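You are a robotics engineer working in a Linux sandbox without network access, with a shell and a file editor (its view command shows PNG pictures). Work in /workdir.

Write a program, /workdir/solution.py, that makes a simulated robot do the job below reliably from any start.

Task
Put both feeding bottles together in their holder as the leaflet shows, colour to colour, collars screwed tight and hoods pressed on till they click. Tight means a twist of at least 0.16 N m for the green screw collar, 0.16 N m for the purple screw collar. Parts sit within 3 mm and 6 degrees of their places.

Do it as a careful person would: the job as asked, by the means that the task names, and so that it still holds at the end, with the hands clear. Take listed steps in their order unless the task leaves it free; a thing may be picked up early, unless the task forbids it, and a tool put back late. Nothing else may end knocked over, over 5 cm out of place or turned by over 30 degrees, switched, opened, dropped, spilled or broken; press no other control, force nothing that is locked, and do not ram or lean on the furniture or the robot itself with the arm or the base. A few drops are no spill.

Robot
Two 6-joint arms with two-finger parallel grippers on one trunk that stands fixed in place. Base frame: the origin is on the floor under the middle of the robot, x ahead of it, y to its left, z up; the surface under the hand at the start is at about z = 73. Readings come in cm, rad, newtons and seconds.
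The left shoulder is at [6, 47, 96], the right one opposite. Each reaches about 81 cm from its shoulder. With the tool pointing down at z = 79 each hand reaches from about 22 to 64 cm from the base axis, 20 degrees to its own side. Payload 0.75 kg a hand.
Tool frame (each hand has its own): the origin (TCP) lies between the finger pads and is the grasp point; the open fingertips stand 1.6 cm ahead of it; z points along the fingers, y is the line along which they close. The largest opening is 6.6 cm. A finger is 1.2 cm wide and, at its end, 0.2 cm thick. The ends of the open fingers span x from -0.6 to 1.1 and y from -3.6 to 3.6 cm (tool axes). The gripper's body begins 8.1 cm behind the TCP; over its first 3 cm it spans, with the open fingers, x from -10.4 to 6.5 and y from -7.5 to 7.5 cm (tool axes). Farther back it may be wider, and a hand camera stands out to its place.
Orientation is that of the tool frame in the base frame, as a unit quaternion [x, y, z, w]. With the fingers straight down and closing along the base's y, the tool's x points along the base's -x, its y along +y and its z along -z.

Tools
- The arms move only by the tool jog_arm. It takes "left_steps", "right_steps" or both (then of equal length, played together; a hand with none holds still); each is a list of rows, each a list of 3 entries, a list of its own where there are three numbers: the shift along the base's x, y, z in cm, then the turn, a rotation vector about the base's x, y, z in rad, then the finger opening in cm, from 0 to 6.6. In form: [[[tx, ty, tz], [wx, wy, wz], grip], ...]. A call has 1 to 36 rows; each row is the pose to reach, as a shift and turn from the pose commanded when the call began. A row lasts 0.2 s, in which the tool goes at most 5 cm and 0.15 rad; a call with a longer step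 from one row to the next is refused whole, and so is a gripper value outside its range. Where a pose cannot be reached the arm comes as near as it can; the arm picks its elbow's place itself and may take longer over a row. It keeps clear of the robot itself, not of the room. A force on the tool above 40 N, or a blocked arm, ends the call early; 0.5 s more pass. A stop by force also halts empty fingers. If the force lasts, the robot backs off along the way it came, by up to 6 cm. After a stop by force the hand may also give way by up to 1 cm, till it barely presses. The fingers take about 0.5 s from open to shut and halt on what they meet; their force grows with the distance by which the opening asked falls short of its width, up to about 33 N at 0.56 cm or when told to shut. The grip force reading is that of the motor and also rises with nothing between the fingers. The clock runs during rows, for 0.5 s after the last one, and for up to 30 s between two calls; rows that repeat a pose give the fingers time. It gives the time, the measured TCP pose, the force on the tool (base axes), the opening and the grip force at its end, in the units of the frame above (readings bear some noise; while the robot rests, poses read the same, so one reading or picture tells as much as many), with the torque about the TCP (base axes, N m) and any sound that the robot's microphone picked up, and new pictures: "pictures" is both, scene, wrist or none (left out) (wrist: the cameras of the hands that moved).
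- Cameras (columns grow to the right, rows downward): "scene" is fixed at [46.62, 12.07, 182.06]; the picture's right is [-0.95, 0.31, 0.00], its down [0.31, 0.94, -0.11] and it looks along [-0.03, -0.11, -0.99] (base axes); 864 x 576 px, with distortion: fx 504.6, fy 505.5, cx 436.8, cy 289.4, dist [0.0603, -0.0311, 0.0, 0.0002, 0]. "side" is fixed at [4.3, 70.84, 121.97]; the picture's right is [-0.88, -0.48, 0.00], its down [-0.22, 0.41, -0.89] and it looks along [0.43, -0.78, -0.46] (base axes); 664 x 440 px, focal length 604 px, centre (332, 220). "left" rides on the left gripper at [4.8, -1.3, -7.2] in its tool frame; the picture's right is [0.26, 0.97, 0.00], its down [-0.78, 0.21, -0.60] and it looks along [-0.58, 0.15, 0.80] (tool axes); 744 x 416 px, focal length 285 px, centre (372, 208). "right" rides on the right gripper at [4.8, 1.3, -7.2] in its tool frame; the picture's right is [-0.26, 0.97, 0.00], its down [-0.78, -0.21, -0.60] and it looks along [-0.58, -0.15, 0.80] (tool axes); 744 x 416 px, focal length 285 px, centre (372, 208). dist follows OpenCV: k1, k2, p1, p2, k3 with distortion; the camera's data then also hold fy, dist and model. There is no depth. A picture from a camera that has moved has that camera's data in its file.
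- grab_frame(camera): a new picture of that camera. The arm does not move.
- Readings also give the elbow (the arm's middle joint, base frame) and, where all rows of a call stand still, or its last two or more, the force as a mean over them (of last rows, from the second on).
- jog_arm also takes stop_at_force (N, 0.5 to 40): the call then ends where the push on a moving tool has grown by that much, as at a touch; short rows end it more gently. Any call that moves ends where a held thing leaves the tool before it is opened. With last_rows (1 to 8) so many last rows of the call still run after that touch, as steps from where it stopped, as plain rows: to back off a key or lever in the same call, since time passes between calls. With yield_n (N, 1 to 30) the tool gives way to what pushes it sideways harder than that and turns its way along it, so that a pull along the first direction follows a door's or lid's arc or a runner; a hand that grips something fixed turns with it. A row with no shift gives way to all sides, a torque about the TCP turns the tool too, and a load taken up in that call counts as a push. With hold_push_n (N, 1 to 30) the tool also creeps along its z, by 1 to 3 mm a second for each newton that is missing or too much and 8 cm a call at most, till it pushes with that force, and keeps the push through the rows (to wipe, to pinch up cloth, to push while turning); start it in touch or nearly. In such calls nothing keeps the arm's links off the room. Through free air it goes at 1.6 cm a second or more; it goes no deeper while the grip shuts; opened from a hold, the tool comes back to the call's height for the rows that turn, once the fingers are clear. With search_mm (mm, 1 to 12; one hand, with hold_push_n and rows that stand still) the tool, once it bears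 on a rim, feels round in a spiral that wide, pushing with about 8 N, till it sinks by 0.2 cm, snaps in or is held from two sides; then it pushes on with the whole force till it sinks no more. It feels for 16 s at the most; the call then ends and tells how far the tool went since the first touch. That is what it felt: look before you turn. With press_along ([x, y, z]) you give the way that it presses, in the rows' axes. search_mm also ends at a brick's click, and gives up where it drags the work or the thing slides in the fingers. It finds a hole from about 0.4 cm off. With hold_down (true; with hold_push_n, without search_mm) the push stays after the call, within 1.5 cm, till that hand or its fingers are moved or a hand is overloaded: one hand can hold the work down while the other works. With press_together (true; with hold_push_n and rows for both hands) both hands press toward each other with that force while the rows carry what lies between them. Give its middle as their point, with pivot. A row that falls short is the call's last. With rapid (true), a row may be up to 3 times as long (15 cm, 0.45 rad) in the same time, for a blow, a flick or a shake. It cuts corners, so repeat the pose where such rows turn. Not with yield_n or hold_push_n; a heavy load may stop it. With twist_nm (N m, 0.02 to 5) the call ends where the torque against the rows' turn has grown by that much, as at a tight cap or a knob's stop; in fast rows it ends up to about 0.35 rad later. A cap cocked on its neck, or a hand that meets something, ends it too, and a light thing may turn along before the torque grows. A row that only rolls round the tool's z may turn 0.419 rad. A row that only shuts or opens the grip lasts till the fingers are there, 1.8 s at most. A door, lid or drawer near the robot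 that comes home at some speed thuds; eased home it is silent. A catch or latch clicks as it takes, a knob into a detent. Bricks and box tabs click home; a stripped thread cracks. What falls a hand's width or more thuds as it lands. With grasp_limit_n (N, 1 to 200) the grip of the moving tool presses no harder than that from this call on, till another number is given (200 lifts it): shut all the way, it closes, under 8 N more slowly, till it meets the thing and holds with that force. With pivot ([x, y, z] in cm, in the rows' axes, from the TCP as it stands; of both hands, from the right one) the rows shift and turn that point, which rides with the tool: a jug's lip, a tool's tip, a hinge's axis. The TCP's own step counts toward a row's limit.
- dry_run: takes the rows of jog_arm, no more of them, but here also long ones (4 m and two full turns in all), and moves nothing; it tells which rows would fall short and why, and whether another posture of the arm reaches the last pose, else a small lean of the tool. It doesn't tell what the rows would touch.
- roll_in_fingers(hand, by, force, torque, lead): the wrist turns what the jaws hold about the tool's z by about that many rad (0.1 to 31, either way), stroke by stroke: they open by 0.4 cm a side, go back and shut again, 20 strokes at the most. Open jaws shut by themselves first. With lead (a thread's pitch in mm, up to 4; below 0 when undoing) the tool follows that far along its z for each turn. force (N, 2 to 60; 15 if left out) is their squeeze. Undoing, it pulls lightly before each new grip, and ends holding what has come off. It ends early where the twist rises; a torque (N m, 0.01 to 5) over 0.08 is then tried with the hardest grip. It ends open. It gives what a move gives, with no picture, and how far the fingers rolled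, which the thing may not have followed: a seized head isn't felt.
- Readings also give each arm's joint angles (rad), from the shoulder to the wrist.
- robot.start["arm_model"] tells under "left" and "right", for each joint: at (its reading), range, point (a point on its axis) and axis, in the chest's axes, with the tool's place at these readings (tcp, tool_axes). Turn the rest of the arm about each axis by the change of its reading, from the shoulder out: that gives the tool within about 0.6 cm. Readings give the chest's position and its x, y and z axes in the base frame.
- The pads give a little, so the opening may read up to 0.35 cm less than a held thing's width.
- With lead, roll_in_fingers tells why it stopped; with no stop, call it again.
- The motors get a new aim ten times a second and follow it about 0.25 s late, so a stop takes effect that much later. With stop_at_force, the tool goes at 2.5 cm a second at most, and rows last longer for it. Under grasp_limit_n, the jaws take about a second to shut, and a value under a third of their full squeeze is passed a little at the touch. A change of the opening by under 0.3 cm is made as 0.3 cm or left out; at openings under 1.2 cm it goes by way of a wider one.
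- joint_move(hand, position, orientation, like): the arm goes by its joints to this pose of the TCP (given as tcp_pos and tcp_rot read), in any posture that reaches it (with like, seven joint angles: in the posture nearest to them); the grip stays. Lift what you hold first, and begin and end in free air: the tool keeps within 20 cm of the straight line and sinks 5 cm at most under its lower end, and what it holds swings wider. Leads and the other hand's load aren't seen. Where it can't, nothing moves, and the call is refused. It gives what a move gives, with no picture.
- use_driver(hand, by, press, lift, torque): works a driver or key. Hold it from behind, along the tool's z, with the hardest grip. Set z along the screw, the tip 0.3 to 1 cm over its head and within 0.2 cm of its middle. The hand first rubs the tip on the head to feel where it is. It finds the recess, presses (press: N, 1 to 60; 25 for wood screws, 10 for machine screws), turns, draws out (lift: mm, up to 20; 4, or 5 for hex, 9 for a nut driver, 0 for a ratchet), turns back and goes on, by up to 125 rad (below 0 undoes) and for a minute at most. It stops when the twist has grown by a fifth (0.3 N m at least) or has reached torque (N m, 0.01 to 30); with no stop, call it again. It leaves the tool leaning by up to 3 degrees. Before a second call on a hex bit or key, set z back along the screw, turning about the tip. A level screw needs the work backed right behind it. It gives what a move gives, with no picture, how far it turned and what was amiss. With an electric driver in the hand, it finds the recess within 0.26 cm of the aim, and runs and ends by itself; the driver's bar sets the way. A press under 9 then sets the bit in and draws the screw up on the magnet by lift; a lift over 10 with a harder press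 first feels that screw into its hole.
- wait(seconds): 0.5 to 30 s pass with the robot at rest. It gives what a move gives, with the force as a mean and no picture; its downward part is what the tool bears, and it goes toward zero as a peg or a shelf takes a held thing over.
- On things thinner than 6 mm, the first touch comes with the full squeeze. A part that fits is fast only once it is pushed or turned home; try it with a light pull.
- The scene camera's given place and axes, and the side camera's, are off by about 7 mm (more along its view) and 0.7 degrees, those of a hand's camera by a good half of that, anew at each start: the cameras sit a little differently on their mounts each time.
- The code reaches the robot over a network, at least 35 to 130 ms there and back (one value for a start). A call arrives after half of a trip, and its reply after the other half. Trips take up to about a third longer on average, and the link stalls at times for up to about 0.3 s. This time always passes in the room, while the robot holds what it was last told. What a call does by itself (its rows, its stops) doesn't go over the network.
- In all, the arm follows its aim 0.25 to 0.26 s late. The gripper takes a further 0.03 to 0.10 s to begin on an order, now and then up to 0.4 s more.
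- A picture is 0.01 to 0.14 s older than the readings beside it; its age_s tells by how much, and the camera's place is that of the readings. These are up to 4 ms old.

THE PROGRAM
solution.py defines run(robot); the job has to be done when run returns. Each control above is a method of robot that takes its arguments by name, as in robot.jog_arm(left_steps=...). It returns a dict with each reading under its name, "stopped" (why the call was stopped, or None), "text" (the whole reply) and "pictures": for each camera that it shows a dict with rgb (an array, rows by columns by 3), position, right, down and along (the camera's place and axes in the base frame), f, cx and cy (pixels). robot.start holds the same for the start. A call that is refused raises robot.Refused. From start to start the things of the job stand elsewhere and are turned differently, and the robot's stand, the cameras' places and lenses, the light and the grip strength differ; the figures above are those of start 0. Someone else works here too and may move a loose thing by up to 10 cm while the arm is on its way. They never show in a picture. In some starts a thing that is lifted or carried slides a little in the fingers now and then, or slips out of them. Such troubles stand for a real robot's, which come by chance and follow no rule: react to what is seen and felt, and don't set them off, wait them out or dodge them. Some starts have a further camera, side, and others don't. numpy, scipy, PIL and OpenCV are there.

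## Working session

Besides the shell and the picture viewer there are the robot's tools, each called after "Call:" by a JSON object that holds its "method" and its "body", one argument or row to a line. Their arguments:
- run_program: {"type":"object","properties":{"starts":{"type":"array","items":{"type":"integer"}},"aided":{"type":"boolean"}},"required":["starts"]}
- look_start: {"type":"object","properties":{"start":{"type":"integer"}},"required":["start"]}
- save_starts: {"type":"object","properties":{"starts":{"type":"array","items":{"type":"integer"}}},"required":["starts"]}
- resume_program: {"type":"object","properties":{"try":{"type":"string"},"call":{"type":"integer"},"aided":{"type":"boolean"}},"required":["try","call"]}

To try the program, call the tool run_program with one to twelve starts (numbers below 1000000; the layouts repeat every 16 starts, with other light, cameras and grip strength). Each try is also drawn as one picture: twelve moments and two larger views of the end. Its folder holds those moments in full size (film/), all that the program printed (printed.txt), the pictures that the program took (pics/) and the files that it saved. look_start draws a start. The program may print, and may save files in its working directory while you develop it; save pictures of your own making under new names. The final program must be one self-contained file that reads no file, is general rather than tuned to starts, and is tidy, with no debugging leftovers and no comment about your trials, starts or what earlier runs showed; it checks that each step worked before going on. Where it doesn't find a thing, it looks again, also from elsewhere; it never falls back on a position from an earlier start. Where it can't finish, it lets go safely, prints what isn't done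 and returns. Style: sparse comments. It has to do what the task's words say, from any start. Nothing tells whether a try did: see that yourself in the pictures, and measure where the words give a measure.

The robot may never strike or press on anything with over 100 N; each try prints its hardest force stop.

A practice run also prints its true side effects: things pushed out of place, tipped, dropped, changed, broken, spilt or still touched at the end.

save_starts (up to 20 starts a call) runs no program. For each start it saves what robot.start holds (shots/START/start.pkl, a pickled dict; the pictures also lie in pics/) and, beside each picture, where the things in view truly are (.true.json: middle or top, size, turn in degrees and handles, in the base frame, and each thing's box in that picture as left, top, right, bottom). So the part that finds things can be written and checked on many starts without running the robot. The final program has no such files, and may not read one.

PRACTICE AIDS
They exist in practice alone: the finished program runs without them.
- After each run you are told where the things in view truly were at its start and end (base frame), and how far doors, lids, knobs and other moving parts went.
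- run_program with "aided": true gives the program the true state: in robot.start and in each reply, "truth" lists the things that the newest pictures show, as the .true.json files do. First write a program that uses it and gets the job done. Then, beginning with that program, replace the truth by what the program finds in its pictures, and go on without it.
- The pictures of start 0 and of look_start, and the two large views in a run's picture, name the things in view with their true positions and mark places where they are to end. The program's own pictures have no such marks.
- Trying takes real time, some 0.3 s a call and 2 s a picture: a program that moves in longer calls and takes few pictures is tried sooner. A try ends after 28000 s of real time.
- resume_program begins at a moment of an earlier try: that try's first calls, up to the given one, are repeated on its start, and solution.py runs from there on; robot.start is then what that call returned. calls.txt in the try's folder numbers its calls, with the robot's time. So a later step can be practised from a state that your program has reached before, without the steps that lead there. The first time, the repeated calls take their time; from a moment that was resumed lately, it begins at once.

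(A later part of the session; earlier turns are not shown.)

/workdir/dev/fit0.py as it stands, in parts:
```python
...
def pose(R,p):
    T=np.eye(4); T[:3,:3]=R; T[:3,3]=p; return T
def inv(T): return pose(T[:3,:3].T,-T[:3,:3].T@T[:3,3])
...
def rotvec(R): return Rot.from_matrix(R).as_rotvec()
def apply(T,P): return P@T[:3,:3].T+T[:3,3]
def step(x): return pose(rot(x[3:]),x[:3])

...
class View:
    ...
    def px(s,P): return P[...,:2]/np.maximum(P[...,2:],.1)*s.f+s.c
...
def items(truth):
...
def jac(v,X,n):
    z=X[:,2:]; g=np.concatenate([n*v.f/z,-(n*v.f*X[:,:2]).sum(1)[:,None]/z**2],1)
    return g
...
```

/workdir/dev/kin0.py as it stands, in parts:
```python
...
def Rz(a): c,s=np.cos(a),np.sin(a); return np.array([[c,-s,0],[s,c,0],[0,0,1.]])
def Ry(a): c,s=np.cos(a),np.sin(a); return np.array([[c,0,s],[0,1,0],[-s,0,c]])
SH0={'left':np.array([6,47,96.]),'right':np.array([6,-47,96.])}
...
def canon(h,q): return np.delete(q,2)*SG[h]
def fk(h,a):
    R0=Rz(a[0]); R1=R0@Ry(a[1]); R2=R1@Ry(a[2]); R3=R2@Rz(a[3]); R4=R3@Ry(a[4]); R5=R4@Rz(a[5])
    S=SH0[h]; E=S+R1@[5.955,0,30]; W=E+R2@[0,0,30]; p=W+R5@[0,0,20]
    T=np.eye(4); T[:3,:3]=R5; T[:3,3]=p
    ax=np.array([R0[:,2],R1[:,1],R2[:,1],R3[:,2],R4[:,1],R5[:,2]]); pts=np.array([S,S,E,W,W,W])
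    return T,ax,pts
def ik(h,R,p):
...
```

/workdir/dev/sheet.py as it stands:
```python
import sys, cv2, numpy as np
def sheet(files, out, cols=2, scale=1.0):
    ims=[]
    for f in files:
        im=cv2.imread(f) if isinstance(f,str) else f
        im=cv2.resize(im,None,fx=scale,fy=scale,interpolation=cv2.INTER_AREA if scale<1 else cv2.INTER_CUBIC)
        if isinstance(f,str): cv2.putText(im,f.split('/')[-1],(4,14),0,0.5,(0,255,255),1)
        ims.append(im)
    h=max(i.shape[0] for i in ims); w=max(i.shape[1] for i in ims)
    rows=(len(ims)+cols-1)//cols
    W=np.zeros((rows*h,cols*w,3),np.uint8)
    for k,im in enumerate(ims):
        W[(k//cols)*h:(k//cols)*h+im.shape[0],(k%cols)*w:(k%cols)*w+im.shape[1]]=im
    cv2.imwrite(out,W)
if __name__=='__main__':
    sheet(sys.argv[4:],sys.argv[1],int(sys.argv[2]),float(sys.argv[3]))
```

```bash
cd /workdir; cat > dev/errmodel.py <<'EOF'
import sys,pickle; sys.path.insert(0,'/workdir/dev')
from fit0 import *
from kin0 import *
np.set_printoptions(precision=2,suppress=True,linewidth=200)
_,objs,data=pickle.load(open('dev/ba.pkl','rb'))
G={}
for run in sorted({d[2] for d in data}):
    L=pickle.load(open(f'runs/{run}/log.pkl','rb'))
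    for T,a,rn,i,c,Ci in data:
        if rn!=run: continue
        r=L[i][2]; v=r['pictures'][c]; T0=pose(np.array([v['right'],v['down'],v['along']]).T,v['position'])
        q=canon(c,r[c+'_joint angles'])
        prev=next((canon(c,L[j][2][c+'_joint angles']) for j in range(i-1,-1,-1) if c+'_joint angles' in L[j][2]),q)
        G.setdefault((run,c),[]).append((T,T0,Ci,q,prev))
pickle.dump(G,open('dev/err.pkl','wb'))
EOF
python3 dev/errmodel.py; cat > dev/errfit.py <<'EOF'
import sys,pickle; sys.path.insert(0,'/workdir/dev')
from fit0 import *
from kin0 import *
np.set_printoptions(precision=2,suppress=True,linewidth=220)
G=pickle.load(open('dev/err.pkl','rb'))
def feats(c,T0,q,prev):
    F,ax,pts=fk(c,q); R=T0[:3,:3]; C=T0[:3,3]
    J=np.vstack([(np.cross(ax,C-pts)@R).T,(ax@R).T])
    S,E,W=pts[0],pts[2],pts[3]
    ms=[(1,.8,(S+E)/2),(2,.5,(E+W)/2),(3,.3,W-5*ax[3]),(5,.7,W+F[:3,:3]@[-1,0,10])]
    tau=np.array([sum(m*9.81*np.cross(p-pts[j],[0,0,-1])@ax[j]/100 for k,m,p in ms if k>=j) for j in range(6)])
    return J,tau,np.sign(q-prev),F
for model in ('off','off+sag','off+sag+back','off+sag+back+base'):
  print(model)
  for key,rows in G.items():
    A=[];y=[];Ws=[]
    for T,T0,Ci,q,prev in rows:
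        J,tau,sg,F=feats(key[1],T0,q,prev); M=inv(T0)@T; e=np.r_[M[:3,3],rotvec(M[:3,:3])]
        R=T0[:3,:3]; B=np.vstack([np.c_[R.T,(np.cross(np.eye(3),T0[:3,3]-SH0[key[1]])@R).T],np.c_[np.zeros((3,3)),R.T]])
        A.append(np.c_[J*.03,np.diag([.3]*3+[.007]*3),J*tau*.01*('sag' in model),J*sg*.01*('back' in model),B*np.r_[[.3]*3,[.01]*3]*('base' in model)]); y.append(e)
        Ws.append(np.linalg.cholesky(np.linalg.inv(Ci+np.diag([.03**2]*3+[.002**2]*3))).T)
    w=np.ones(len(A))
    for it in range(5):
        AA=np.vstack([k*W@a for a,W,k in zip(A,Ws,w)]); yy=np.concatenate([k*W@a for a,W,k in zip(y,Ws,w)])
        x=np.linalg.solve(AA.T@AA+np.eye(AA.shape[1]),AA.T@yy)
        chi=np.array([np.linalg.norm(W@(b-a@x))/6**.5 for a,b,W in zip(A,y,Ws)]); w=1/np.sqrt(1+(chi/2)**2)
    res=np.array([b-a@x for a,b in zip(A,y)])
    print(key,len(A),'chi %.2f'%np.median(chi),'pos mm %.2f rot deg %.2f'%(10*np.median(np.linalg.norm(res[:,:3],axis=1)),np.degrees(np.median(np.linalg.norm(res[:,3:],axis=1)))),'off',np.degrees(x[:6]*.03),*(('sag',np.degrees(x[12:18]*.01)[1:5]) if 'sag' in model else ('mount',x[6:9]*.3)),*(('back',np.degrees(x[18:24]*.01)) if 'back' in model else ()))
EOF
python3 dev/errfit.py
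```

```text
off
('002_start0', 'right') 20 chi 0.40 pos mm 0.86 rot deg 0.12 off [-0.63  0.37 -0.89  0.9   2.15 -0.31] mount [ 0.01 -0.25  0.45]
('002_start0', 'left') 19 chi 0.35 pos mm 0.77 rot deg 0.14 off [ 0.05  0.02  0.15  0.06 -0.01 -2.66] mount [ 0.19 -0.    0.01]
('003_start11', 'left') 23 chi 2.07 pos mm 2.14 rot deg 0.39 off [ 0.59  0.5  -0.93 -0.33  2.31  0.67] mount [ 0.17 -0.25  0.99]
('003_start11', 'right') 22 chi 0.60 pos mm 0.63 rot deg 0.14 off [-0.13  0.18 -0.42  0.52  0.83 -1.1 ] mount [-0.27 -0.04  1.28]
('003_start15', 'left') 23 chi 1.04 pos mm 1.11 rot deg 0.21 off [-0.17  0.38 -0.24  1.13  0.21  1.48] mount [-0.12  0.16  1.1 ]
('003_start15', 'right') 13 chi 1.31 pos mm 1.53 rot deg 0.19 off [-1.7  -0.63  0.7   5.2  -0.58  3.24] mount [ 0.11 -0.32  0.53]
('003_start9', 'right') 23 chi 0.84 pos mm 0.65 rot deg 0.17 off [ 0.21 -0.07  0.01 -0.1  -0.39  1.67] mount [ 0.07 -0.14  0.55]
('003_start9', 'left') 20 chi 0.70 pos mm 0.96 rot deg 0.18 off [-0.57  0.25 -0.14  1.82 -0.02  1.86] mount [ 0.07 -0.12  0.45]
off+sag
('002_start0', 'right') 20 chi 0.38 pos mm 0.81 rot deg 0.14 off [-0.65  1.22 -1.12  0.94  2.23 -0.34] sag [-0.08 -0.01  0.1  -0.  ]
('002_start0', 'left') 19 chi 0.33 pos mm 0.82 rot deg 0.15 off [ 0.05  0.28  0.2   0.06 -0.   -2.65] sag [-0.02 -0.04 -0.04 -0.22]
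('003_start11', 'left') 23 chi 1.66 pos mm 1.92 rot deg 0.33 off [ 0.62  1.65 -1.86 -0.38  2.4   0.75] sag [-0.13  0.21 -0.18  0.05]
('003_start11', 'right') 22 chi 0.58 pos mm 0.55 rot deg 0.11 off [-0.13  0.37 -0.35  0.53  0.87 -1.11] sag [-0.02 -0.04  0.11  0.05]
('003_start15', 'left') 23 chi 0.87 pos mm 0.96 rot deg 0.19 off [-0.17  0.2  -0.03  1.08  0.16  1.5 ] sag [ 0.02 -0.07 -0.55  0.59]
('003_start15', 'right') 13 chi 1.09 pos mm 1.49 rot deg 0.19 off [-1.69 -0.88  0.58  5.17 -0.62  3.27] sag [ 0.03  0.06 -0.14 -0.19]
('003_start9', 'right') 23 chi 0.83 pos mm 0.71 rot deg 0.15 off [ 0.21  0.16 -0.08 -0.09 -0.37  1.66] sag [-0.02  0.01  0.36  0.14]
('003_start9', 'left') 20 chi 0.65 pos mm 0.89 rot deg 0.18 off [-0.56  0.2   0.06  1.79  0.08  1.88] sag [ 0.01 -0.08  0.53 -0.12]
off+sag+back
('002_start0', 'right') 20 chi 0.35 pos mm 0.75 rot deg 0.14 off [-0.63  1.19 -1.14  0.92  2.21 -0.32] sag [-0.07  0.01  0.09 -0.04] back [-0.01 -0.03 -0.01 -0.01  0.   -0.03]
('002_start0', 'left') 19 chi 0.32 pos mm 0.84 rot deg 0.14 off [ 0.04  0.25  0.21  0.06 -0.03 -2.65] sag [-0.01 -0.03 -0.03 -0.19] back [-0.01 -0.01  0.    0.    0.01 -0.02]
('003_start11', 'left') 23 chi 1.66 pos mm 1.79 rot deg 0.26 off [ 0.62  1.6  -2.   -0.37  2.31  0.75] sag [-0.14  0.27  0.03 -0.07] back [-0.    0.04 -0.    0.01 -0.12 -0.05]
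('003_start11', 'right') 22 chi 0.58 pos mm 0.57 rot deg 0.12 off [-0.14  0.37 -0.3   0.54  0.84 -1.12] sag [-0.02 -0.06  0.02  0.04] back [-0.01  0.01 -0.03  0.   -0.01  0.03]
('003_start15', 'left') 23 chi 0.77 pos mm 0.83 rot deg 0.15 off [-0.19  0.11 -0.31  1.12  0.14  1.47] sag [ 0.02  0.02 -0.46  0.24] back [-0.03  0.06  0.09  0.05  0.01  0.02]
('003_start15', 'right') 13 chi 0.99 pos mm 1.19 rot deg 0.21 off [-1.7  -0.81  0.32  5.18 -0.66  3.27] sag [ 0.    0.15 -0.27 -0.19] back [ 0.03  0.09 -0.01 -0.02 -0.05  0.02]
('003_start9', 'right') 23 chi 0.78 pos mm 0.65 rot deg 0.15 off [ 0.21  0.15 -0.08 -0.1  -0.38  1.67] sag [-0.02  0.01  0.27  0.14] back [-0.03  0.01 -0.01 -0.01 -0.02  0.02]
('003_start9', 'left') 20 chi 0.62 pos mm 0.85 rot deg 0.19 off [-0.56  0.2   0.07  1.8   0.1   1.88] sag [ 0.01 -0.09  0.65 -0.06] back [ 0.   -0.01  0.    0.01  0.03 -0.03]
off+sag+back+base
('002_start0', 'right') 20 chi 0.19 pos mm 0.29 rot deg 0.08 off [-0.36 -0.15 -0.21  0.96  2.33 -0.12] sag [-0.   -0.14  0.09 -0.1 ] back [-0.   -0.01  0.    0.01  0.   -0.  ]
('002_start0', 'left') 19 chi 0.30 pos mm 0.72 rot deg 0.14 off [ 0.01  0.16  0.17  0.08 -0.15 -2.69] sag [-0.01  0.02 -0.01 -0.09] back [-0.    0.    0.   -0.    0.01 -0.01]
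('003_start11', 'left') 23 chi 0.48 pos mm 0.57 rot deg 0.13 off [ 0.04 -0.   -0.25 -0.21  2.16  0.19] sag [-0.02  0.06 -0.11  0.04] back [ 0.01  0.01  0.02 -0.04 -0.    0.  ]
('003_start11', 'right') 22 chi 0.39 pos mm 0.43 rot deg 0.11 off [-0.17  0.27 -0.28  0.49  0.85 -1.16] sag [-0.01 -0.06  0.12  0.07] back [-0.    0.   -0.    0.   -0.01  0.02]
('003_start15', 'left') 23 chi 0.27 pos mm 0.39 rot deg 0.09 off [-0.37  0.29  0.3   1.19  0.06  1.2 ] sag [ 0.01 -0.03 -0.13  0.  ] back [-0.   -0.    0.02 -0.01  0.02  0.01]
('003_start15', 'right') 13 chi 0.43 pos mm 0.44 rot deg 0.11 off [-1.32  0.39 -0.22  5.19 -0.52  3.45] sag [-0.03  0.07  0.04 -0.11] back [-0.    0.04  0.03 -0.01 -0.01 -0.01]
('003_start9', 'right') 23 chi 0.23 pos mm 0.35 rot deg 0.09 off [ 0.04 -0.11 -0.16 -0.25 -0.35  1.54] sag [-0.01 -0.01 -0.12  0.01] back [ 0.   -0.   -0.01 -0.   -0.02  0.02]
('003_start9', 'left') 20 chi 0.30 pos mm 0.33 rot deg 0.11 off [-0.49  0.07 -0.05  1.86  0.17  1.88] sag [ 0.   -0.01  0.08 -0.11] back [-0.01 -0.    0.01 -0.02  0.01 -0.02]
```

```bash
cd /workdir
cat > dev/cal2.py <<'EOF'
import sys,pickle; sys.path.insert(0,'/workdir/dev')
from fit0 import *
from kin0 import *
from scipy.optimize import least_squares
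from sheet import sheet
np.set_printoptions(precision=2,suppress=True,linewidth=220)
G=pickle.load(open('dev/err.pkl','rb'))
def tool(h,q,x):
    S=pose(np.eye(3),SH0[h]); F=fk(h,q+x[:6])[0]@pose(np.eye(3),[0,0,-.03]); return S@step(x[6:12])@inv(S)@F
sig=np.r_[.02,.01,.01,.04,.04,.04,[.4]*3,[.01]*3,.3,.3,.5,[.007]*3]
out={}; ims=[]
for key,rows in G.items():
    h=key[1]; Ms=[inv(tool(h,r[3],np.zeros(18)))@r[1] for r in rows]
    M0=pose(Rot.from_matrix([m[:3,:3] for m in Ms]).mean().as_matrix(),np.mean([m[:3,3] for m in Ms],0))
    def res(x):
        o=[x/sig]
        for T,T0,Ci,q,prev in rows:
            E=inv(tool(h,q,x)@inv(tool(h,q,0*x))@T0@step(x[12:]))@T
            o.append(np.linalg.cholesky(np.linalg.inv(Ci+np.diag([.03**2]*3+[.002**2]*3))).T@np.r_[E[:3,3],rotvec(E[:3,:3])])
        return np.concatenate(o)
    s=least_squares(res,np.zeros(18),x_scale=sig,loss='soft_l1',f_scale=2); x=s.x; sd=np.sqrt(np.diag(np.linalg.inv(s.jac.T@s.jac)))
    print(key,'off',np.degrees(x[:6]),'base',x[6:9],np.degrees(x[9:12]),'mount',x[12:15],np.degrees(x[15:]),'sd',sd[12:15])
    out[key]=(x,M0)
    if key[0]=='002_start0': print(M0.round(4).tolist())
    L=pickle.load(open(f'runs/{key[0]}/log.pkl','rb')); v=View(L[0][2]['pictures'][h]); M=M0@step(x[12:])
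    im=cv2.resize((255*(v.rgb[...,::-1]/255)**.55).astype(np.uint8),None,fx=3,fy=3,interpolation=cv2.INTER_CUBIC)
    for y in(-3.3,3.3):
        for xx in(-.6,0,.6):
            for z in (1.6,1,0,-1):
                u=v.px(apply(inv(M),np.array([xx,y,z]))); cv2.circle(im,tuple(np.round((u+.5)*3-.5).astype(int)),2,(0,0,255) if z==1.6 else (0,255,0),-1)
    ims.append(im[330:730,720:1560])
pickle.dump(out,open('dev/cal2.pkl','wb'))
sheet(ims[:6],'/tmp/a.png',2)
EOF
python3 dev/cal2.py
```

```text
('002_start0', 'right') off [-0.31 -0.33 -0.45  0.93  2.18 -0.09] base [ 0.43 -0.07 -0.03] [-0.03  0.53 -0.08] mount [ 0.03 -0.33  0.31] [ 0.5  -0.26 -0.2 ] sd [0.06 0.07 0.08]
[[-0.2576, -0.775, -0.5771, 4.776], [0.9663, -0.2071, -0.1532, 1.3147], [-0.0008, -0.5971, 0.8022, -7.2233], [0.0, 0.0, 0.0, 1.0]]
('002_start0', 'left') off [ 0.    0.06  0.24  0.09 -0.1  -2.77] base [0.09 0.02 0.16] [-0.07  0.11  0.  ] mount [ 0.19 -0.07  0.03] [-0.04 -0.04 -0.16] sd [0.06 0.07 0.08]
[[0.2561, -0.7757, -0.5768, 4.7882], [0.9666, 0.2055, 0.1528, -1.2939], [0.0, -0.5967, 0.8025, -7.2687], [0.0, 0.0, 0.0, 1.0]]
('003_start11', 'left') off [ 0.04 -0.2  -0.07 -0.18  2.18  0.17] base [0.76 0.06 0.  ] [0.01 0.35 0.01] mount [ 0.12 -0.3   0.84] [ 0.24 -0.03 -0.04] sd [0.04 0.03 0.04]
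('003_start11', 'right') off [-0.16  0.07 -0.38  0.46  0.84 -1.15] base [0.02 0.06 0.04] [ 0.04  0.19 -0.04] mount [-0.28 -0.05  1.26] [0.27 0.21 0.14] sd [0.04 0.03 0.04]
('003_start15', 'left') off [-0.33  0.32  0.28  1.16 -0.    1.24] base [ 0.22 -0.02  0.02] [-0.   -0.41 -0.08] mount [-0.07  0.12  1.16] [-0.24 -0.17 -0.06] sd [0.03 0.03 0.04]
('003_start15', 'right') off [-1.18  0.16  0.14  5.09 -0.62  3.6 ] base [-0.14 -0.53 -0.  ] [ 0.33 -0.36 -0.27] mount [ 0.26 -0.34  0.64] [-0.26  0.07  0.11] sd [0.04 0.04 0.05]
('003_start9', 'right') off [ 0.04 -0.27 -0.12 -0.26 -0.34  1.58] base [-0.14  0.06 -0.02] [0.02 0.33 0.01] mount [ 0.08 -0.16  0.58] [ 0.24 -0.18 -0.08] sd [0.04 0.04 0.05]
('003_start9', 'left') off [-0.45  0.07 -0.02  1.85  0.07  1.91] base [ 0.07 -0.15 -0.06] [ 0.13 -0.03 -0.11] mount [ 0.11 -0.17  0.39] [ 0.18 -0.25 -0.13] sd [0.04 0.05 0.07]
```

View /tmp/a.png

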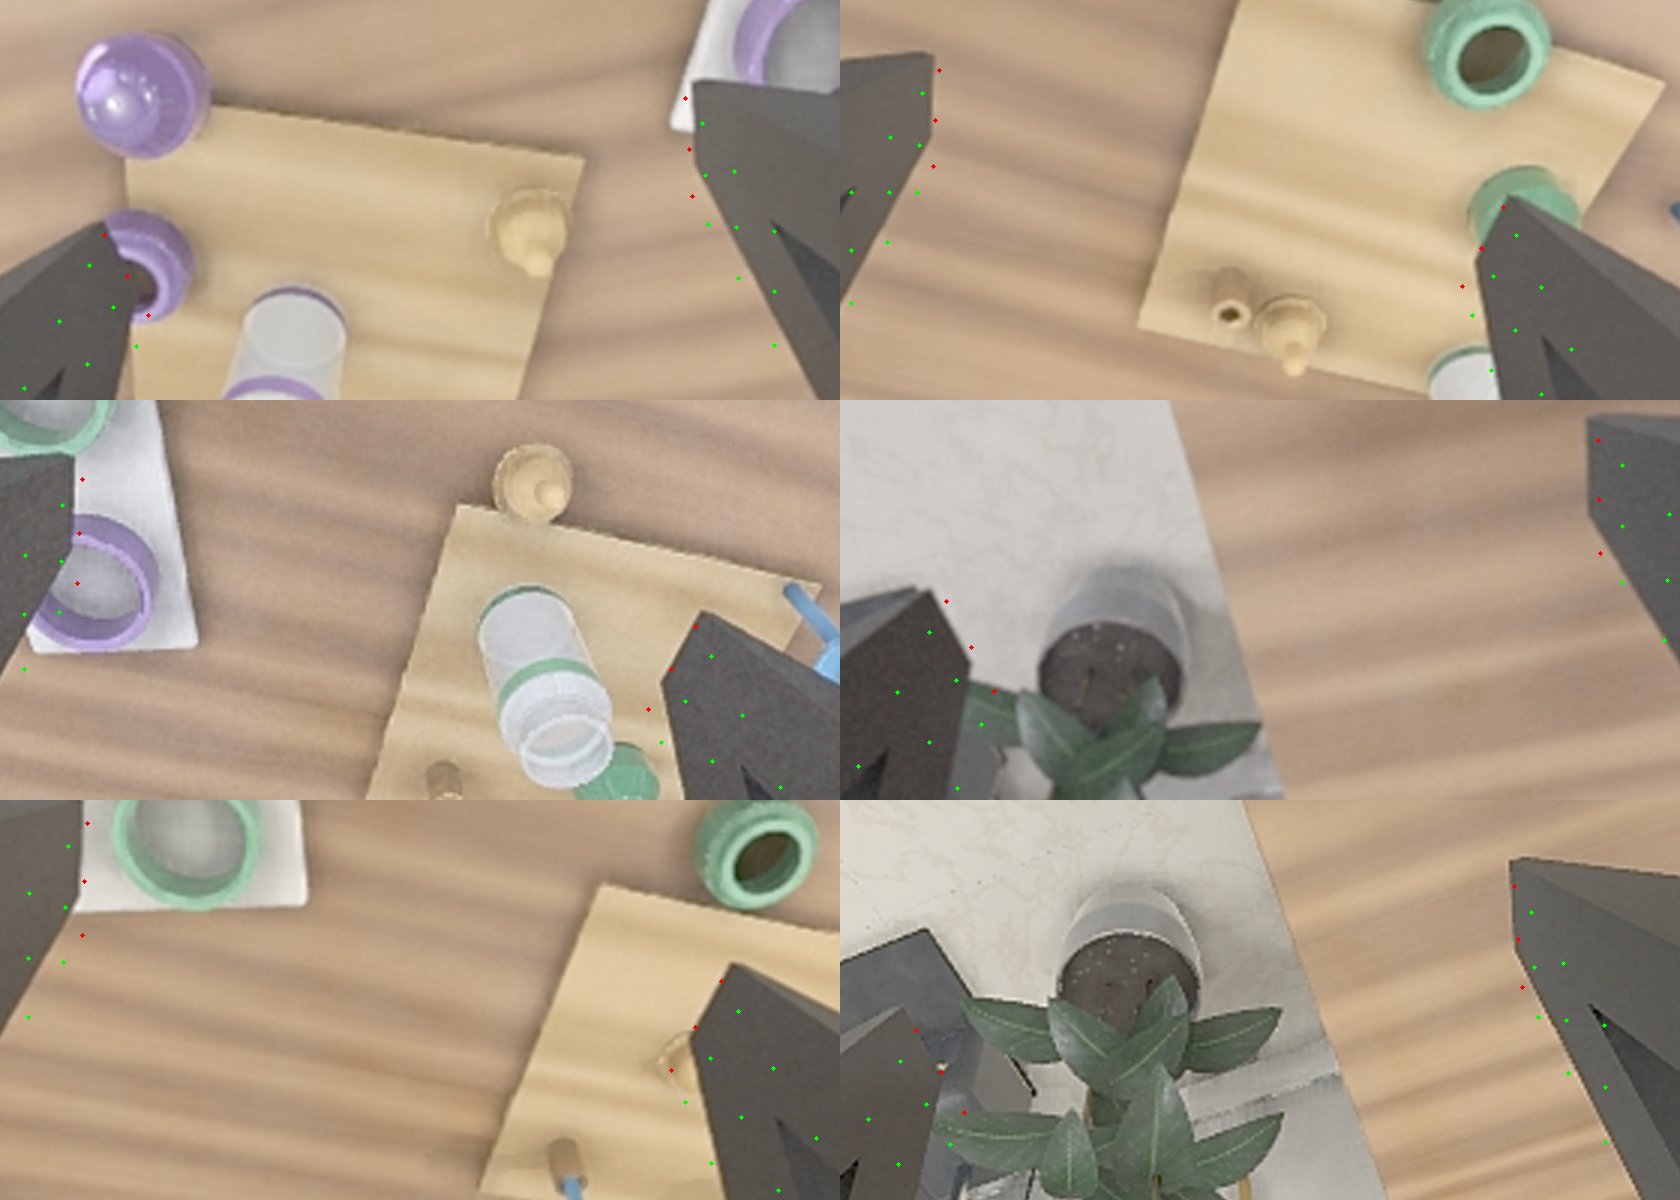

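```bash
cd /workdir; python3 - <<'EOF'
import sys,pickle; sys.path.insert(0,'/workdir/dev')
from fit0 import *
from kin0 import *
np.set_printoptions(precision=1,suppress=True,linewidth=220)
for run in ('003_start9','003_start11','003_start15'):
  L=pickle.load(open(f'runs/{run}/log.pkl','rb'))
  for h in('left','right'):
    prev=None; rows=[]
    for n,k,r in L:
        if n!='jog_arm' or k['hand']!=h: continue
        q=canon(h,r[h+'_joint angles']); 
        mid=ik(h,k['R'],k['p']-.1*(k['p']-prev[0])/max(1,np.linalg.norm(k['p']-prev[0])/3)+.03*k['R'][:,2]) if prev else None
        qc=ik(h,k['R'],k['p']+.03*k['R'][:,2])
        if qc is not None and prev is not None and prev[1] is not None:
            Rm=(Rot.from_rotvec(.05*rotvec(prev[2]@k['R'].T))).as_matrix()@k['R']; qm=ik(h,Rm,k['p']+.05*(prev[0]-k['p'])+.03*Rm[:,2])
            if qm is not None:
                F,ax,pts=fk(h,q); J=np.c_[np.cross(ax,F[:3,3]-pts)/100,ax]; tau=J@np.r_[r[h+'_force'],r[h+'_moment']]
                rows.append(np.r_[(qc-q)*1e3,(qc-qm)*20e3,tau])
        prev=(k['p'],qc,k['R'])
    a=np.array(rows); print(run,h)
    for j in range(6):
        p=a[a[:,6+j]>60,j]; m=a[a[:,6+j]<-60,j]; kp=np.polyfit(a[:,j]*1e-3,a[:,12+j],1)
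        print('  j%d  + %.1f sd %.1f   - %.1f sd %.1f   kp %.0f  c %.2f corr %.2f'%(j,np.median(p),p.std(),np.median(m),m.std(),kp[0],kp[1],np.corrcoef(a[:,j],a[:,12+j])[0,1]))
EOF
```

```text
003_start9 left
  j0  + -4.5 sd 6.8   - -11.6 sd 9.0   kp -7  c -0.01 corr -0.22
  j1  + 13.0 sd 18.2   - -4.4 sd 15.8   kp -8  c 0.09 corr -0.26
  j2  + 5.1 sd 14.6   - -10.4 sd 23.2   kp -22  c 0.01 corr -0.42
  j3  + 18.3 sd 23.4   - 17.1 sd 31.9   kp -0  c 0.01 corr -0.05
  j4  + -10.2 sd 16.5   - -14.0 sd 15.2   kp 9  c 0.06 corr 0.21
  j5  + -7.9 sd 31.0   - -13.1 sd 21.4   kp 0  c 0.00 corr 0.00
003_start9 right
  j0  + 8.3 sd 6.5   - 1.8 sd 5.9   kp -9  c 0.09 corr -0.18
  j1  + 8.4 sd 15.8   - -15.4 sd 13.6   kp -20  c 0.05 corr -0.54
  j2  + 18.4 sd 17.2   - 3.5 sd 14.1   kp -13  c 0.15 corr -0.23
  j3  + -23.0 sd 28.9   - -24.7 sd 7.9   kp -1  c -0.01 corr -0.10
  j4  + -22.0 sd 18.1   - -24.5 sd 21.6   kp 1  c -0.01 corr 0.02
  j5  + 19.1 sd 12.3   - 16.3 sd 20.8   kp -0  c 0.01 corr -0.15
003_start11 left
  j0  + -4.5 sd 6.4   - -9.4 sd 6.1   kp 2  c 0.02 corr 0.03
  j1  + 18.1 sd 8.8   - -7.0 sd 12.5   kp -26  c 0.31 corr -0.60
  j2  + 0.4 sd 19.0   - -20.0 sd 14.6   kp -24  c -0.04 corr -0.46
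  j3  + 19.4 sd 26.3   - -1.7 sd 20.4   kp -0  c -0.01 corr -0.03
  j4  + -3.5 sd 20.9   - -4.9 sd 22.8   kp 5  c 0.12 corr 0.25
  j5  + -4.4 sd 22.7   - -11.1 sd 25.1   kp 0  c 0.01 corr 0.10
003_start11 right
  j0  + 2.4 sd 3.5   - -4.5 sd 5.6   kp 5  c 0.04 corr 0.10
  j1  + 10.3 sd 6.8   - -12.9 sd 6.7   kp -45  c 0.21 corr -0.69
  j2  + -7.5 sd 8.7   - -22.0 sd 11.2   kp -42  c -0.40 corr -0.54
  j3  + 14.8 sd 20.1   - 4.1 sd 15.3   kp -1  c 0.02 corr -0.15
  j4  + 3.7 sd 12.4   - 1.7 sd 12.0   kp 1  c 0.11 corr 0.02
  j5  + 0.1 sd 14.2   - -3.3 sd 22.0   kp -0  c -0.00 corr -0.14
003_start15 left
  j0  + -4.7 sd 6.0   - -10.6 sd 5.6   kp 2  c 0.07 corr 0.05
  j1  + 19.8 sd 13.4   - -5.3 sd 16.4   kp -15  c 0.20 corr -0.43
  j2  + 7.4 sd 12.6   - -13.5 sd 17.5   kp -24  c -0.04 corr -0.42
  j3  + 9.2 sd 28.4   - 15.9 sd 19.7   kp -1  c 0.01 corr -0.08
  j4  + -5.7 sd 19.4   - -21.8 sd 16.0   kp 8  c 0.15 corr 0.25
  j5  + -21.1 sd 17.7   - -18.4 sd 23.9   kp -0  c -0.00 corr -0.02
003_start15 right
  j0  + -0.2 sd 3.6   - -8.6 sd 4.4   kp -8  c -0.05 corr -0.18
  j1  + 8.8 sd 8.5   - -11.2 sd 8.2   kp -33  c 0.09 corr -0.55
  j2  + -3.8 sd 10.5   - -16.5 sd 9.5   kp -46  c -0.16 corr -0.49
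  j3  + 17.9 sd 17.0   - 3.1 sd 26.5   kp 0  c -0.02 corr 0.02
  j4  + -4.3 sd 12.8   - -3.8 sd 14.0   kp -3  c 0.05 corr -0.07
  j5  + -3.4 sd 23.3   - -15.8 sd 17.3   kp -0  c -0.00 corr -0.12
```

```bash
cd /workdir; python3 - <<'EOF'
import sys,pickle; sys.path.insert(0,'/workdir/dev')
from fit0 import *
from kin0 import *
np.set_printoptions(precision=2,suppress=True,linewidth=220)
L=pickle.load(open(f'runs/003_start9/log.pkl','rb')); h='right'
for n,k,r in L[:45]:
    if n!='jog_arm' or k['hand']!=h: continue
    q=canon(h,r[h+'_joint angles']); R=Rot.from_quat(r[h+'_tcp_rot']).as_matrix()
    print(q,np.array(r[h+'_tcp_pos'])-k['p'],np.degrees(rotvec(k['R'].T@R)),r[h+'_force'],r[h+'_moment'],[l for l in r['text'].split('\n') if not l.startswith(('left','right_','time','chest','right joints'))])
EOF
```

```text
[ 0.07 -0.44  2.18  0.02  1.4   0.07] [0.05 0.04 0.68] [-1.26  0.    0.34] [2.4, 1.0, 0.6] [-0.03, -0.05, -0.04] []
[ 1.02  0.56  1.27 -0.07  1.18  0.52] [ 0.04 -0.18  0.08] [-0.64  0.78  0.62] [-2.9, -5.8, -1.1] [0.03, -0.04, -0.05] []
[ 1.02  0.67  1.39 -0.07  0.93  0.52] [ 0.08 -0.09  0.35] [-1.12  0.19  0.04] [0.8, 0.6, 1.8] [-0.04, 0.06, 0.08] []
[ 1.02  0.57  1.29 -0.07  1.17  0.52] [-0.14 -0.49 -1.46] [0.19 2.09 0.58] [-0.3, -1.0, -1.8] [0.01, -0.04, -0.06] []
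[ 0.99  0.51  1.38 -0.02  1.08 -0.7 ] [-0.2   0.04 -0.83] [-2.67  0.99 -0.17] [2.3, 4.6, -0.4] [0.04, -0.03, -0.04] []
[ 0.99  0.62  1.48 -0.02  0.85 -0.7 ] [-0.06  0.21  0.44] [-1.87 -0.02 -0.15] [-0.3, 0.1, 1.1] [-0.01, 0.0, -0.01] []
[ 0.99  0.52  1.39 -0.02  1.08 -0.7 ] [-0.32 -0.31 -1.3 ] [-3.18  1.62 -0.03] [-0.3, 0.8, -2.0] [0.02, -0.05, -0.04] []
[ 0.93  0.51  1.38  0.08  1.22 -0.46] [-0.28 -0.25 -1.11] [-2.37  1.97 -0.18] [1.4, 1.4, -1.9] [-0.04, 0.04, 0.08] []
[ 0.93  0.51  1.4   0.08  1.18 -0.46] [-0.03  0.05 -0.06] [-1.61  0.67 -0.06] [1.0, 1.9, 0.9] [-0.05, 0.01, 0.0] []
[ 0.93  0.51  1.39  0.08  1.22 -0.46] [-0.32 -0.3  -1.11] [-2.37  1.97 -0.02] [-0.7, -0.5, -2.5] [0.04, 0.02, 0.05] []
[ 0.93  0.46  1.47  0.12  1.02 -0.41] [-0.12  0.04 -0.76] [-1.9   1.32 -0.39] [2.7, 3.7, -0.8] [-0.07, -0.02, 0.05] []
[ 0.93  0.54  1.56  0.14  0.83 -0.43] [0.04 0.22 0.55] [-1.43  0.03  0.32] [0.1, 0.1, 1.1] [-0.01, 0.0, -0.01] []
[ 0.93  0.46  1.48  0.13  1.02 -0.41] [-0.36 -0.21 -0.96] [-2.29  1.87 -0.18] [1.1, 0.4, -1.1] [0.01, 0.02, 0.04] []
[ 0.94  0.57  1.2   0.03  1.4  -0.69] [-0.09 -0.26 -0.08] [-2.31  0.37  0.77] [-3.8, -3.2, -0.8] [0.06, 0.01, -0.09] []
[ 0.96  0.66  1.08  0.02  1.43 -0.68] [-0.03 -0.29 -0.01] [-2.47  0.71  0.13] [-1.9, -5.8, -0.8] [-0.01, 0.05, 0.02] []
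[ 0.96  0.71  1.16  0.02  1.28 -0.68] [0.26 0.1  0.59] [-1.71 -0.16  0.37] [-0.7, -0.1, 1.7] [-0.08, 0.02, 0.04] []
[ 0.96  0.68  1.09  0.02  1.42 -0.68] [-0.14 -0.39 -1.44] [-3.23  1.74  0.13] [0.4, 0.1, -2.0] [0.04, 0.01, 0.0] []
[0.99 0.73 0.97 0.   1.49 0.21] [ 0.12 -0.37 -0.15] [-1.06  0.8  -0.09] [-2.0, -3.9, -0.2] [0.07, 0.03, 0.01] []
[0.99 0.79 1.11 0.   1.28 0.21] [ 0.09 -0.36  0.18] [-1.23 -0.01 -0.08] [0.2, 0.6, 1.3] [-0.01, 0.05, -0.01] []
[0.99 0.75 0.97 0.   1.49 0.21] [-0.09 -0.48 -1.56] [-0.75  2.17 -0.14] [0.6, 0.3, -1.5] [0.05, -0.01, 0.02] []
[ 0.67  0.42  1.62 -0.42  0.65  0.77] [-0.33  0.1  -0.86] [-0.54  1.48 -0.92] [3.6, 2.7, -0.1] [-0.03, 0.07, 0.0] []
[ 0.67  0.44  1.65 -0.46  0.59  0.82] [-0.2   0.17  0.5 ] [-1.2   0.23 -0.64] [-0.2, 0.8, 1.1] [-0.04, 0.04, 0.02] []
[ 0.67  0.43  1.63 -0.42  0.65  0.78] [-0.52 -0.12 -1.4 ] [-0.25  2.   -0.63] [-0.3, 0.2, -2.4] [0.04, -0.05, 0.0] []
[ 0.47  0.54  1.34  0.07  0.91 -0.45] [-0.47  0.22 -0.16] [-1.81  0.95  0.23] [-4.8, -2.0, -1.1] [0.04, -0.01, -0.02] []
[ 0.47  0.56  1.36  0.07  0.85 -0.46] [-0.06  0.39  0.52] [-1.58  0.16  0.19] [0.0, 0.9, 2.0] [0.0, 0.03, -0.01] []
[ 0.47  0.56  1.34  0.07  0.91 -0.46] [-0.66  0.15 -1.58] [-2.61  2.25  0.03] [-0.3, 0.3, -2.8] [0.05, -0.01, -0.06] []
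[ 0.56  0.53  1.42 -0.09  0.74  1.02] [-0.08 -0.2  -1.  ] [ 0.56  0.74 -0.03] [4.1, 2.0, -0.8] [0.04, 0.03, 0.05] []
[ 0.56  0.54  1.45 -0.1   0.68  1.03] [-0.   -0.11  0.27] [-0.44 -0.04  0.07] [1.1, 0.4, 1.7] [-0.04, 0.08, 0.04] []
[ 0.56  0.54  1.42 -0.09  0.74  1.03] [-0.38 -0.24 -1.65] [1.43 1.23 0.24] [0.6, -0.8, -2.1] [0.01, -0.03, 0.01] []
[ 0.44 -0.04  2.15 -0.14  0.83  0.61] [-0.08  0.32  0.32] [-0.75  0.52 -0.13] [2.6, 2.5, -0.5] [0.05, -0.02, -0.07] []
[ 0.44  0.    2.21 -0.16  0.72  0.63] [-0.13  0.25  0.81] [-1.05 -0.15 -0.44] [0.6, -0.8, 1.5] [-0.01, 0.05, 0.02] []
[ 0.44 -0.04  2.17 -0.14  0.83  0.61] [-0.58  0.01 -0.24] [-0.28  1.08 -0.31] [0.0, 0.1, -1.3] [0.01, -0.02, -0.04] []
[0.32 0.34 1.47 0.11 1.49 1.43] [-0.41  0.14  0.2 ] [ 0.17 -0.85 -0.45] [-4.3, -1.2, -1.2] [0.0, -0.05, 0.05] []
[0.35 0.02 1.91 0.02 1.23 0.24] [0.06 0.03 0.21] [-0.83  0.84  0.79] [3.0, 1.9, -0.1] [0.02, 0.06, -0.06] []
[0.96 0.27 1.72 0.03 1.18 0.53] [-0.1  -0.18  0.26] [-0.44  0.38 -0.31] [-2.2, -2.6, -0.7] [0.0, -0.02, 0.07] []
[0.96 0.42 1.83 0.03 0.91 0.53] [0.08 0.   0.68] [-0.78 -0.27  0.27] [0.3, 0.5, 1.4] [-0.05, -0.02, -0.02] []
[0.96 0.28 1.72 0.03 1.18 0.53] [-0.28 -0.35 -0.43] [ 0.17  1.33 -0.08] [-0.1, -1.0, -1.8] [0.06, 0.0, 0.04] []
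[0.87 0.09 2.01 0.23 0.85 0.4 ] [-0.07  0.13  0.07] [-0.19  0.52  0.2 ] [2.1, 2.4, -0.3] [-0.08, 0.06, -0.02] []
[0.87 0.24 2.12 0.33 0.57 0.27] [-0.03 -0.06  0.85] [-0.86 -0.38 -0.02] [0.6, 1.1, 1.8] [-0.08, 0.03, 0.0] []
[0.87 0.09 2.03 0.24 0.84 0.38] [-0.27 -0.27 -0.52] [ 0.04  1.19 -0.07] [-0.4, 0.0, -2.4] [0.04, -0.02, 0.05] []
[ 0.9   0.02  2.08  0.06  0.83 -1.12] [ 0.04 -0.09  0.09] [-2.4   0.18  0.71] [1.9, 2.7, -0.7] [-0.04, 0.05, -0.03] []
[ 0.9   0.11  2.17  0.07  0.64 -1.14] [ 0.04 -0.14  0.92] [-1.41 -0.22  0.49] [1.5, 0.3, 0.8] [-0.05, 0.06, -0.04] []
```

```bash
cd /workdir; cat dev/kin0.py > solution.py; cat >> solution.py <<'EOF'
np.set_printoptions(precision=2,suppress=True,linewidth=220)
def run(robot):
    h='right'
    cmd=[np.array(robot.start[h+'_tcp_pos']), Rot.from_quat(robot.start[h+'_tcp_rot'])]
    def go(p, R=None, v=3, hold=0, tag='', rows=None, show=True, **k):
        R=cmd[1] if R is None else Rot.from_matrix(R); p=np.array(p,float)
        d = p-cmd[0]; w = (R*cmd[1].inv()).as_rotvec()
        n = int(max(np.linalg.norm(d)/v, np.linalg.norm(w)/(0.04*v), 0))+1
        if rows is None: rows = [[list(d*(i+1)/n), list(w*(i+1)/n), 6.6] for i in range(n)]
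        rows += [rows[-1]]*hold
        r = robot.jog_arm(**{h+'_steps': rows}, **k)
        cmd[:] = [p, R]
        if show: rep(r,tag)
        return r
    def rep(r,tag):
        q=canon(h,r[h+'_joint angles']); qc=ik(h,cmd[1].as_matrix(),cmd[0]+.03*cmd[1].as_matrix()[:,2])
        print(tag,'t',r['time'],np.array(r[h+'_tcp_pos']),'e',np.array(r[h+'_tcp_pos'])-cmd[0],'dq',np.round((q-qc)*1e3).astype(int),r[h+'_force'],r['stopped'] or '')
    D=Rz(.9)@Ry(np.pi); P=np.array([38,-4,92.])
    go(P,D,tag='start')
    for v in (2,1,.5,.25):
        go(P-[0,0,6],v=v,tag=f'down v{v}'); rep(robot.wait(seconds=1.5),'  wait'); go(P,v=v,tag=f'up v{v}')
    go(P-[0,0,4],v=.5,tag='down')
    for name,d in (('z',[0,0,-1]),('rad',[.6,.8,0]),('tan',[-.8,.6,0])):
        for s in (1,1,1,1,-1,-1,-1,-1,-1,-1,-1,1,1,1):
            go(cmd[0]+np.array(d)*.2*s,tag=f'{name} {s:+d}')
    for amp in (1.2,.8):
      for tgt in ([1,1,1],[-1,-1,-1]):
        d=np.array(tgt,float); n=24
        rows=[[list(d+amp*(1-i/(n-1))*np.array([np.cos(i*np.pi/2),np.sin(i*np.pi/2),np.cos(i*np.pi/2+.8)])),[0,0,0],6.6] for i in range(n)]
        go(cmd[0]+d,rows=rows,tag=f'dither {amp}')
EOF
```

```text
(no output)
```

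Call:
{"method": "run_program", "body": {
  "starts": [9]
}}

```text
start 9: the program ran to its end; ended at 90 s after 60 calls; force stops 0; side effects: none; picture: runs/004_start9/film.png
truly, at the start (base frame, cm): twin bottle holder middle [36.2, -1.9, 74.8], turned 17.0 degrees; green banded bottle middle [37.1, 50.8, 78.4], turned 84.0 degrees; blue vent tube middle [45.0, 34.0, 78.2], turned 11.0 degrees; amber teat middle [34.1, 31.9, 75.8], turned -120.0 degrees; purple banded bottle middle [61.9, -17.2, 78.4], turned 123.0 degrees; blue vent tube middle [42.8, -35.7, 77.4], turned -165.0 degrees; amber teat middle [29.1, -13.4, 75.0], turned 137.0 degrees; green screw collar middle [30.2, 39.1, 74.9], turned -53.0 degrees; green teat hood middle [47.2, 50.6, 75.1], turned 43.0 degrees; purple screw collar middle [59.0, -29.2, 74.3], turned 5.0 degrees; purple teat hood middle [29.3, -31.5, 75.1], turned -67.0 degrees; green bottle board middle [40.0, 33.0, 74.9], turned -120.0 degrees; purple bottle board middle [44.5, -21.0, 74.9], turned -90.0 degrees; feeding bottle leaflet middle [72.7, 15.4, 86.3], turned -106.0 degrees
truly, at the end (base frame, cm): twin bottle holder middle [36.2, -1.9, 74.8], turned 17.0 degrees; green banded bottle middle [37.1, 50.8, 78.4], turned 84.0 degrees; blue vent tube middle [45.0, 34.0, 78.2], turned 11.0 degrees; amber teat middle [34.1, 31.9, 75.8], turned -120.0 degrees; purple banded bottle middle [61.9, -17.2, 78.4], turned 123.0 degrees; blue vent tube middle [42.8, -35.7, 77.4], turned -165.0 degrees; amber teat middle [29.1, -13.4, 75.0], turned 137.0 degrees; green screw collar middle [30.2, 39.1, 74.9], turned -53.0 degrees; green teat hood middle [47.2, 50.6, 75.1], turned 43.0 degrees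; purple screw collar middle [59.0, -29.2, 74.3], turned 5.0 degrees; purple teat hood middle [29.3, -31.5, 75.1], turned -67.0 degrees; purple bottle board middle [44.5, -21.0, 74.9], turned -90.0 degrees; green bottle board middle [40.0, 33.0, 74.9], turned -120.0 degrees; feeding bottle leaflet middle [72.7, 15.4, 86.3], turned -106.0 degrees
.09] dq [ -8  32 -21  23  17  -8] [3.9, 5.5, -1.1] 
rad -1 t 54.1 [37.83 -4.19 86.94] e [-0.05 -0.03 -1.06] dq [ -8  30 -18  23  15  -8] [4.7, 6.4, -0.1] 
rad -1 t 54.9 [37.71 -4.36 86.91] e [-0.05 -0.04 -1.09] dq [ -8  30 -18  23  14  -8] [3.4, 5.7, -0.5] 
rad -1 t 55.6 [37.58 -4.52 86.91] e [-0.06 -0.04 -1.09] dq [ -8  31 -16  23  14  -8] [4.0, 4.8, -0.4] 
rad +1 t 56.4 [37.52 -4.59 86.95] e [-0.24 -0.27 -1.05] dq [-8 21 -2 23 12 -8] [-0.9, -1.4, -2.0] 
rad +1 t 57.1 [37.63 -4.46 87.19] e [-0.25 -0.3  -0.81] dq [-8 13  3 23 10 -8] [-1.3, -2.4, -1.2] 
rad +1 t 57.9 [37.8  -4.24 87.69] e [-0.2  -0.24 -0.31] dq [-8  4  2 23 11 -8] [-3.3, -4.4, -1.6] 
tan +1 t 58.7 [37.8  -4.23 87.71] e [-0.04 -0.35 -0.29] dq [-12   4   2  23  11 -12] [-0.3, -2.2, 0.2] 
tan +1 t 59.4 [37.74 -4.19 87.72] e [ 0.06 -0.43 -0.28] dq [-13   6   0  23  11 -15] [-2.9, -4.0, -0.6] 
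tan +1 t 60.2 [37.59 -4.   87.79] e [ 0.07 -0.36 -0.21] dq [-13   6  -1  23  13 -18] [-2.7, -3.8, -1.2] 
tan +1 t 60.9 [37.43 -3.86 87.77] e [ 0.07 -0.34 -0.23] dq [-12   6  -1  23  13 -16] [-1.5, -2.8, -0.5] 
tan -1 t 61.7 [37.4  -3.78 87.78] e [-0.12 -0.14 -0.22] dq [ -8   6  -1  23  11 -11] [-0.8, -1.6, 0.3] 
tan -1 t 62.4 [37.4  -3.78 87.79] e [-0.28 -0.02 -0.21] dq [-4  6 -3 23 11 -7] [-2.5, -3.2, -0.5] 
tan -1 t 63.2 [37.48 -3.88 87.79] e [-0.36  0.   -0.21] dq [-3  6 -3 23 13 -4] [-3.5, -3.7, -0.5] 
tan -1 t 63.9 [37.68 -4.   87.92] e [-0.32  0.   -0.08] dq [-4  6 -7 23 18 -5] [-3.8, -4.6, -0.8] 
tan -1 t 64.7 [37.95 -4.15 87.95] e [-0.21 -0.03 -0.05] dq [-5  6 -9 23 17 -6] [-0.6, -1.1, -0.1] 
tan -1 t 65.4 [38.02 -4.15 87.93] e [-0.3   0.09 -0.07] dq [-2  6 -9 23 15 -5] [0.3, 0.0, 0.3] 
tan -1 t 66.2 [38.18 -4.27 87.91] e [-0.3   0.09 -0.09] dq [-4  6 -9 23 15 -4] [-0.9, 0.6, 0.5] 
tan +1 t 66.9 [38.19 -4.28 87.9 ] e [-0.13 -0.04 -0.1 ] dq [-8  6 -9 23 15 -8] [0.8, 0.8, -0.2] 
tan +1 t 67.7 [38.21 -4.25 87.9 ] e [ 0.05 -0.13 -0.1 ] dq [-11   6  -9  23  11 -11] [-0.4, -1.2, 0.0] 
tan +1 t 68.4 [38.18 -4.19 87.91] e [ 0.18 -0.19 -0.09] dq [-13   6  -9  23  11 -15] [0.3, -0.4, 0.3] 
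dither 1.2 t 73.8 [39.03 -3.07 88.17] e [ 0.03 -0.07 -0.83] dq [ -9  23 -16  23  13 -10] [4.1, 5.2, 0.2] 
dither 1.2 t 79.1 [37.87 -4.09 87.4 ] e [-0.13 -0.09 -0.6 ] dq [ -8  14  -5  23  10 -10] [1.2, 2.0, -0.5] 
dither 0.8 t 84.5 [38.98 -3.13 88.34] e [-0.02 -0.13 -0.66] dq [ -9  20 -12  23  15 -10] [0.8, 0.4, -0.1] 
dither 0.8 t 89.8 [37.93 -4.01 87.72] e [-0.07 -0.01 -0.28] dq [ -8   9  -9  23  11 -10] [1.9, 2.2, 0.7]
```

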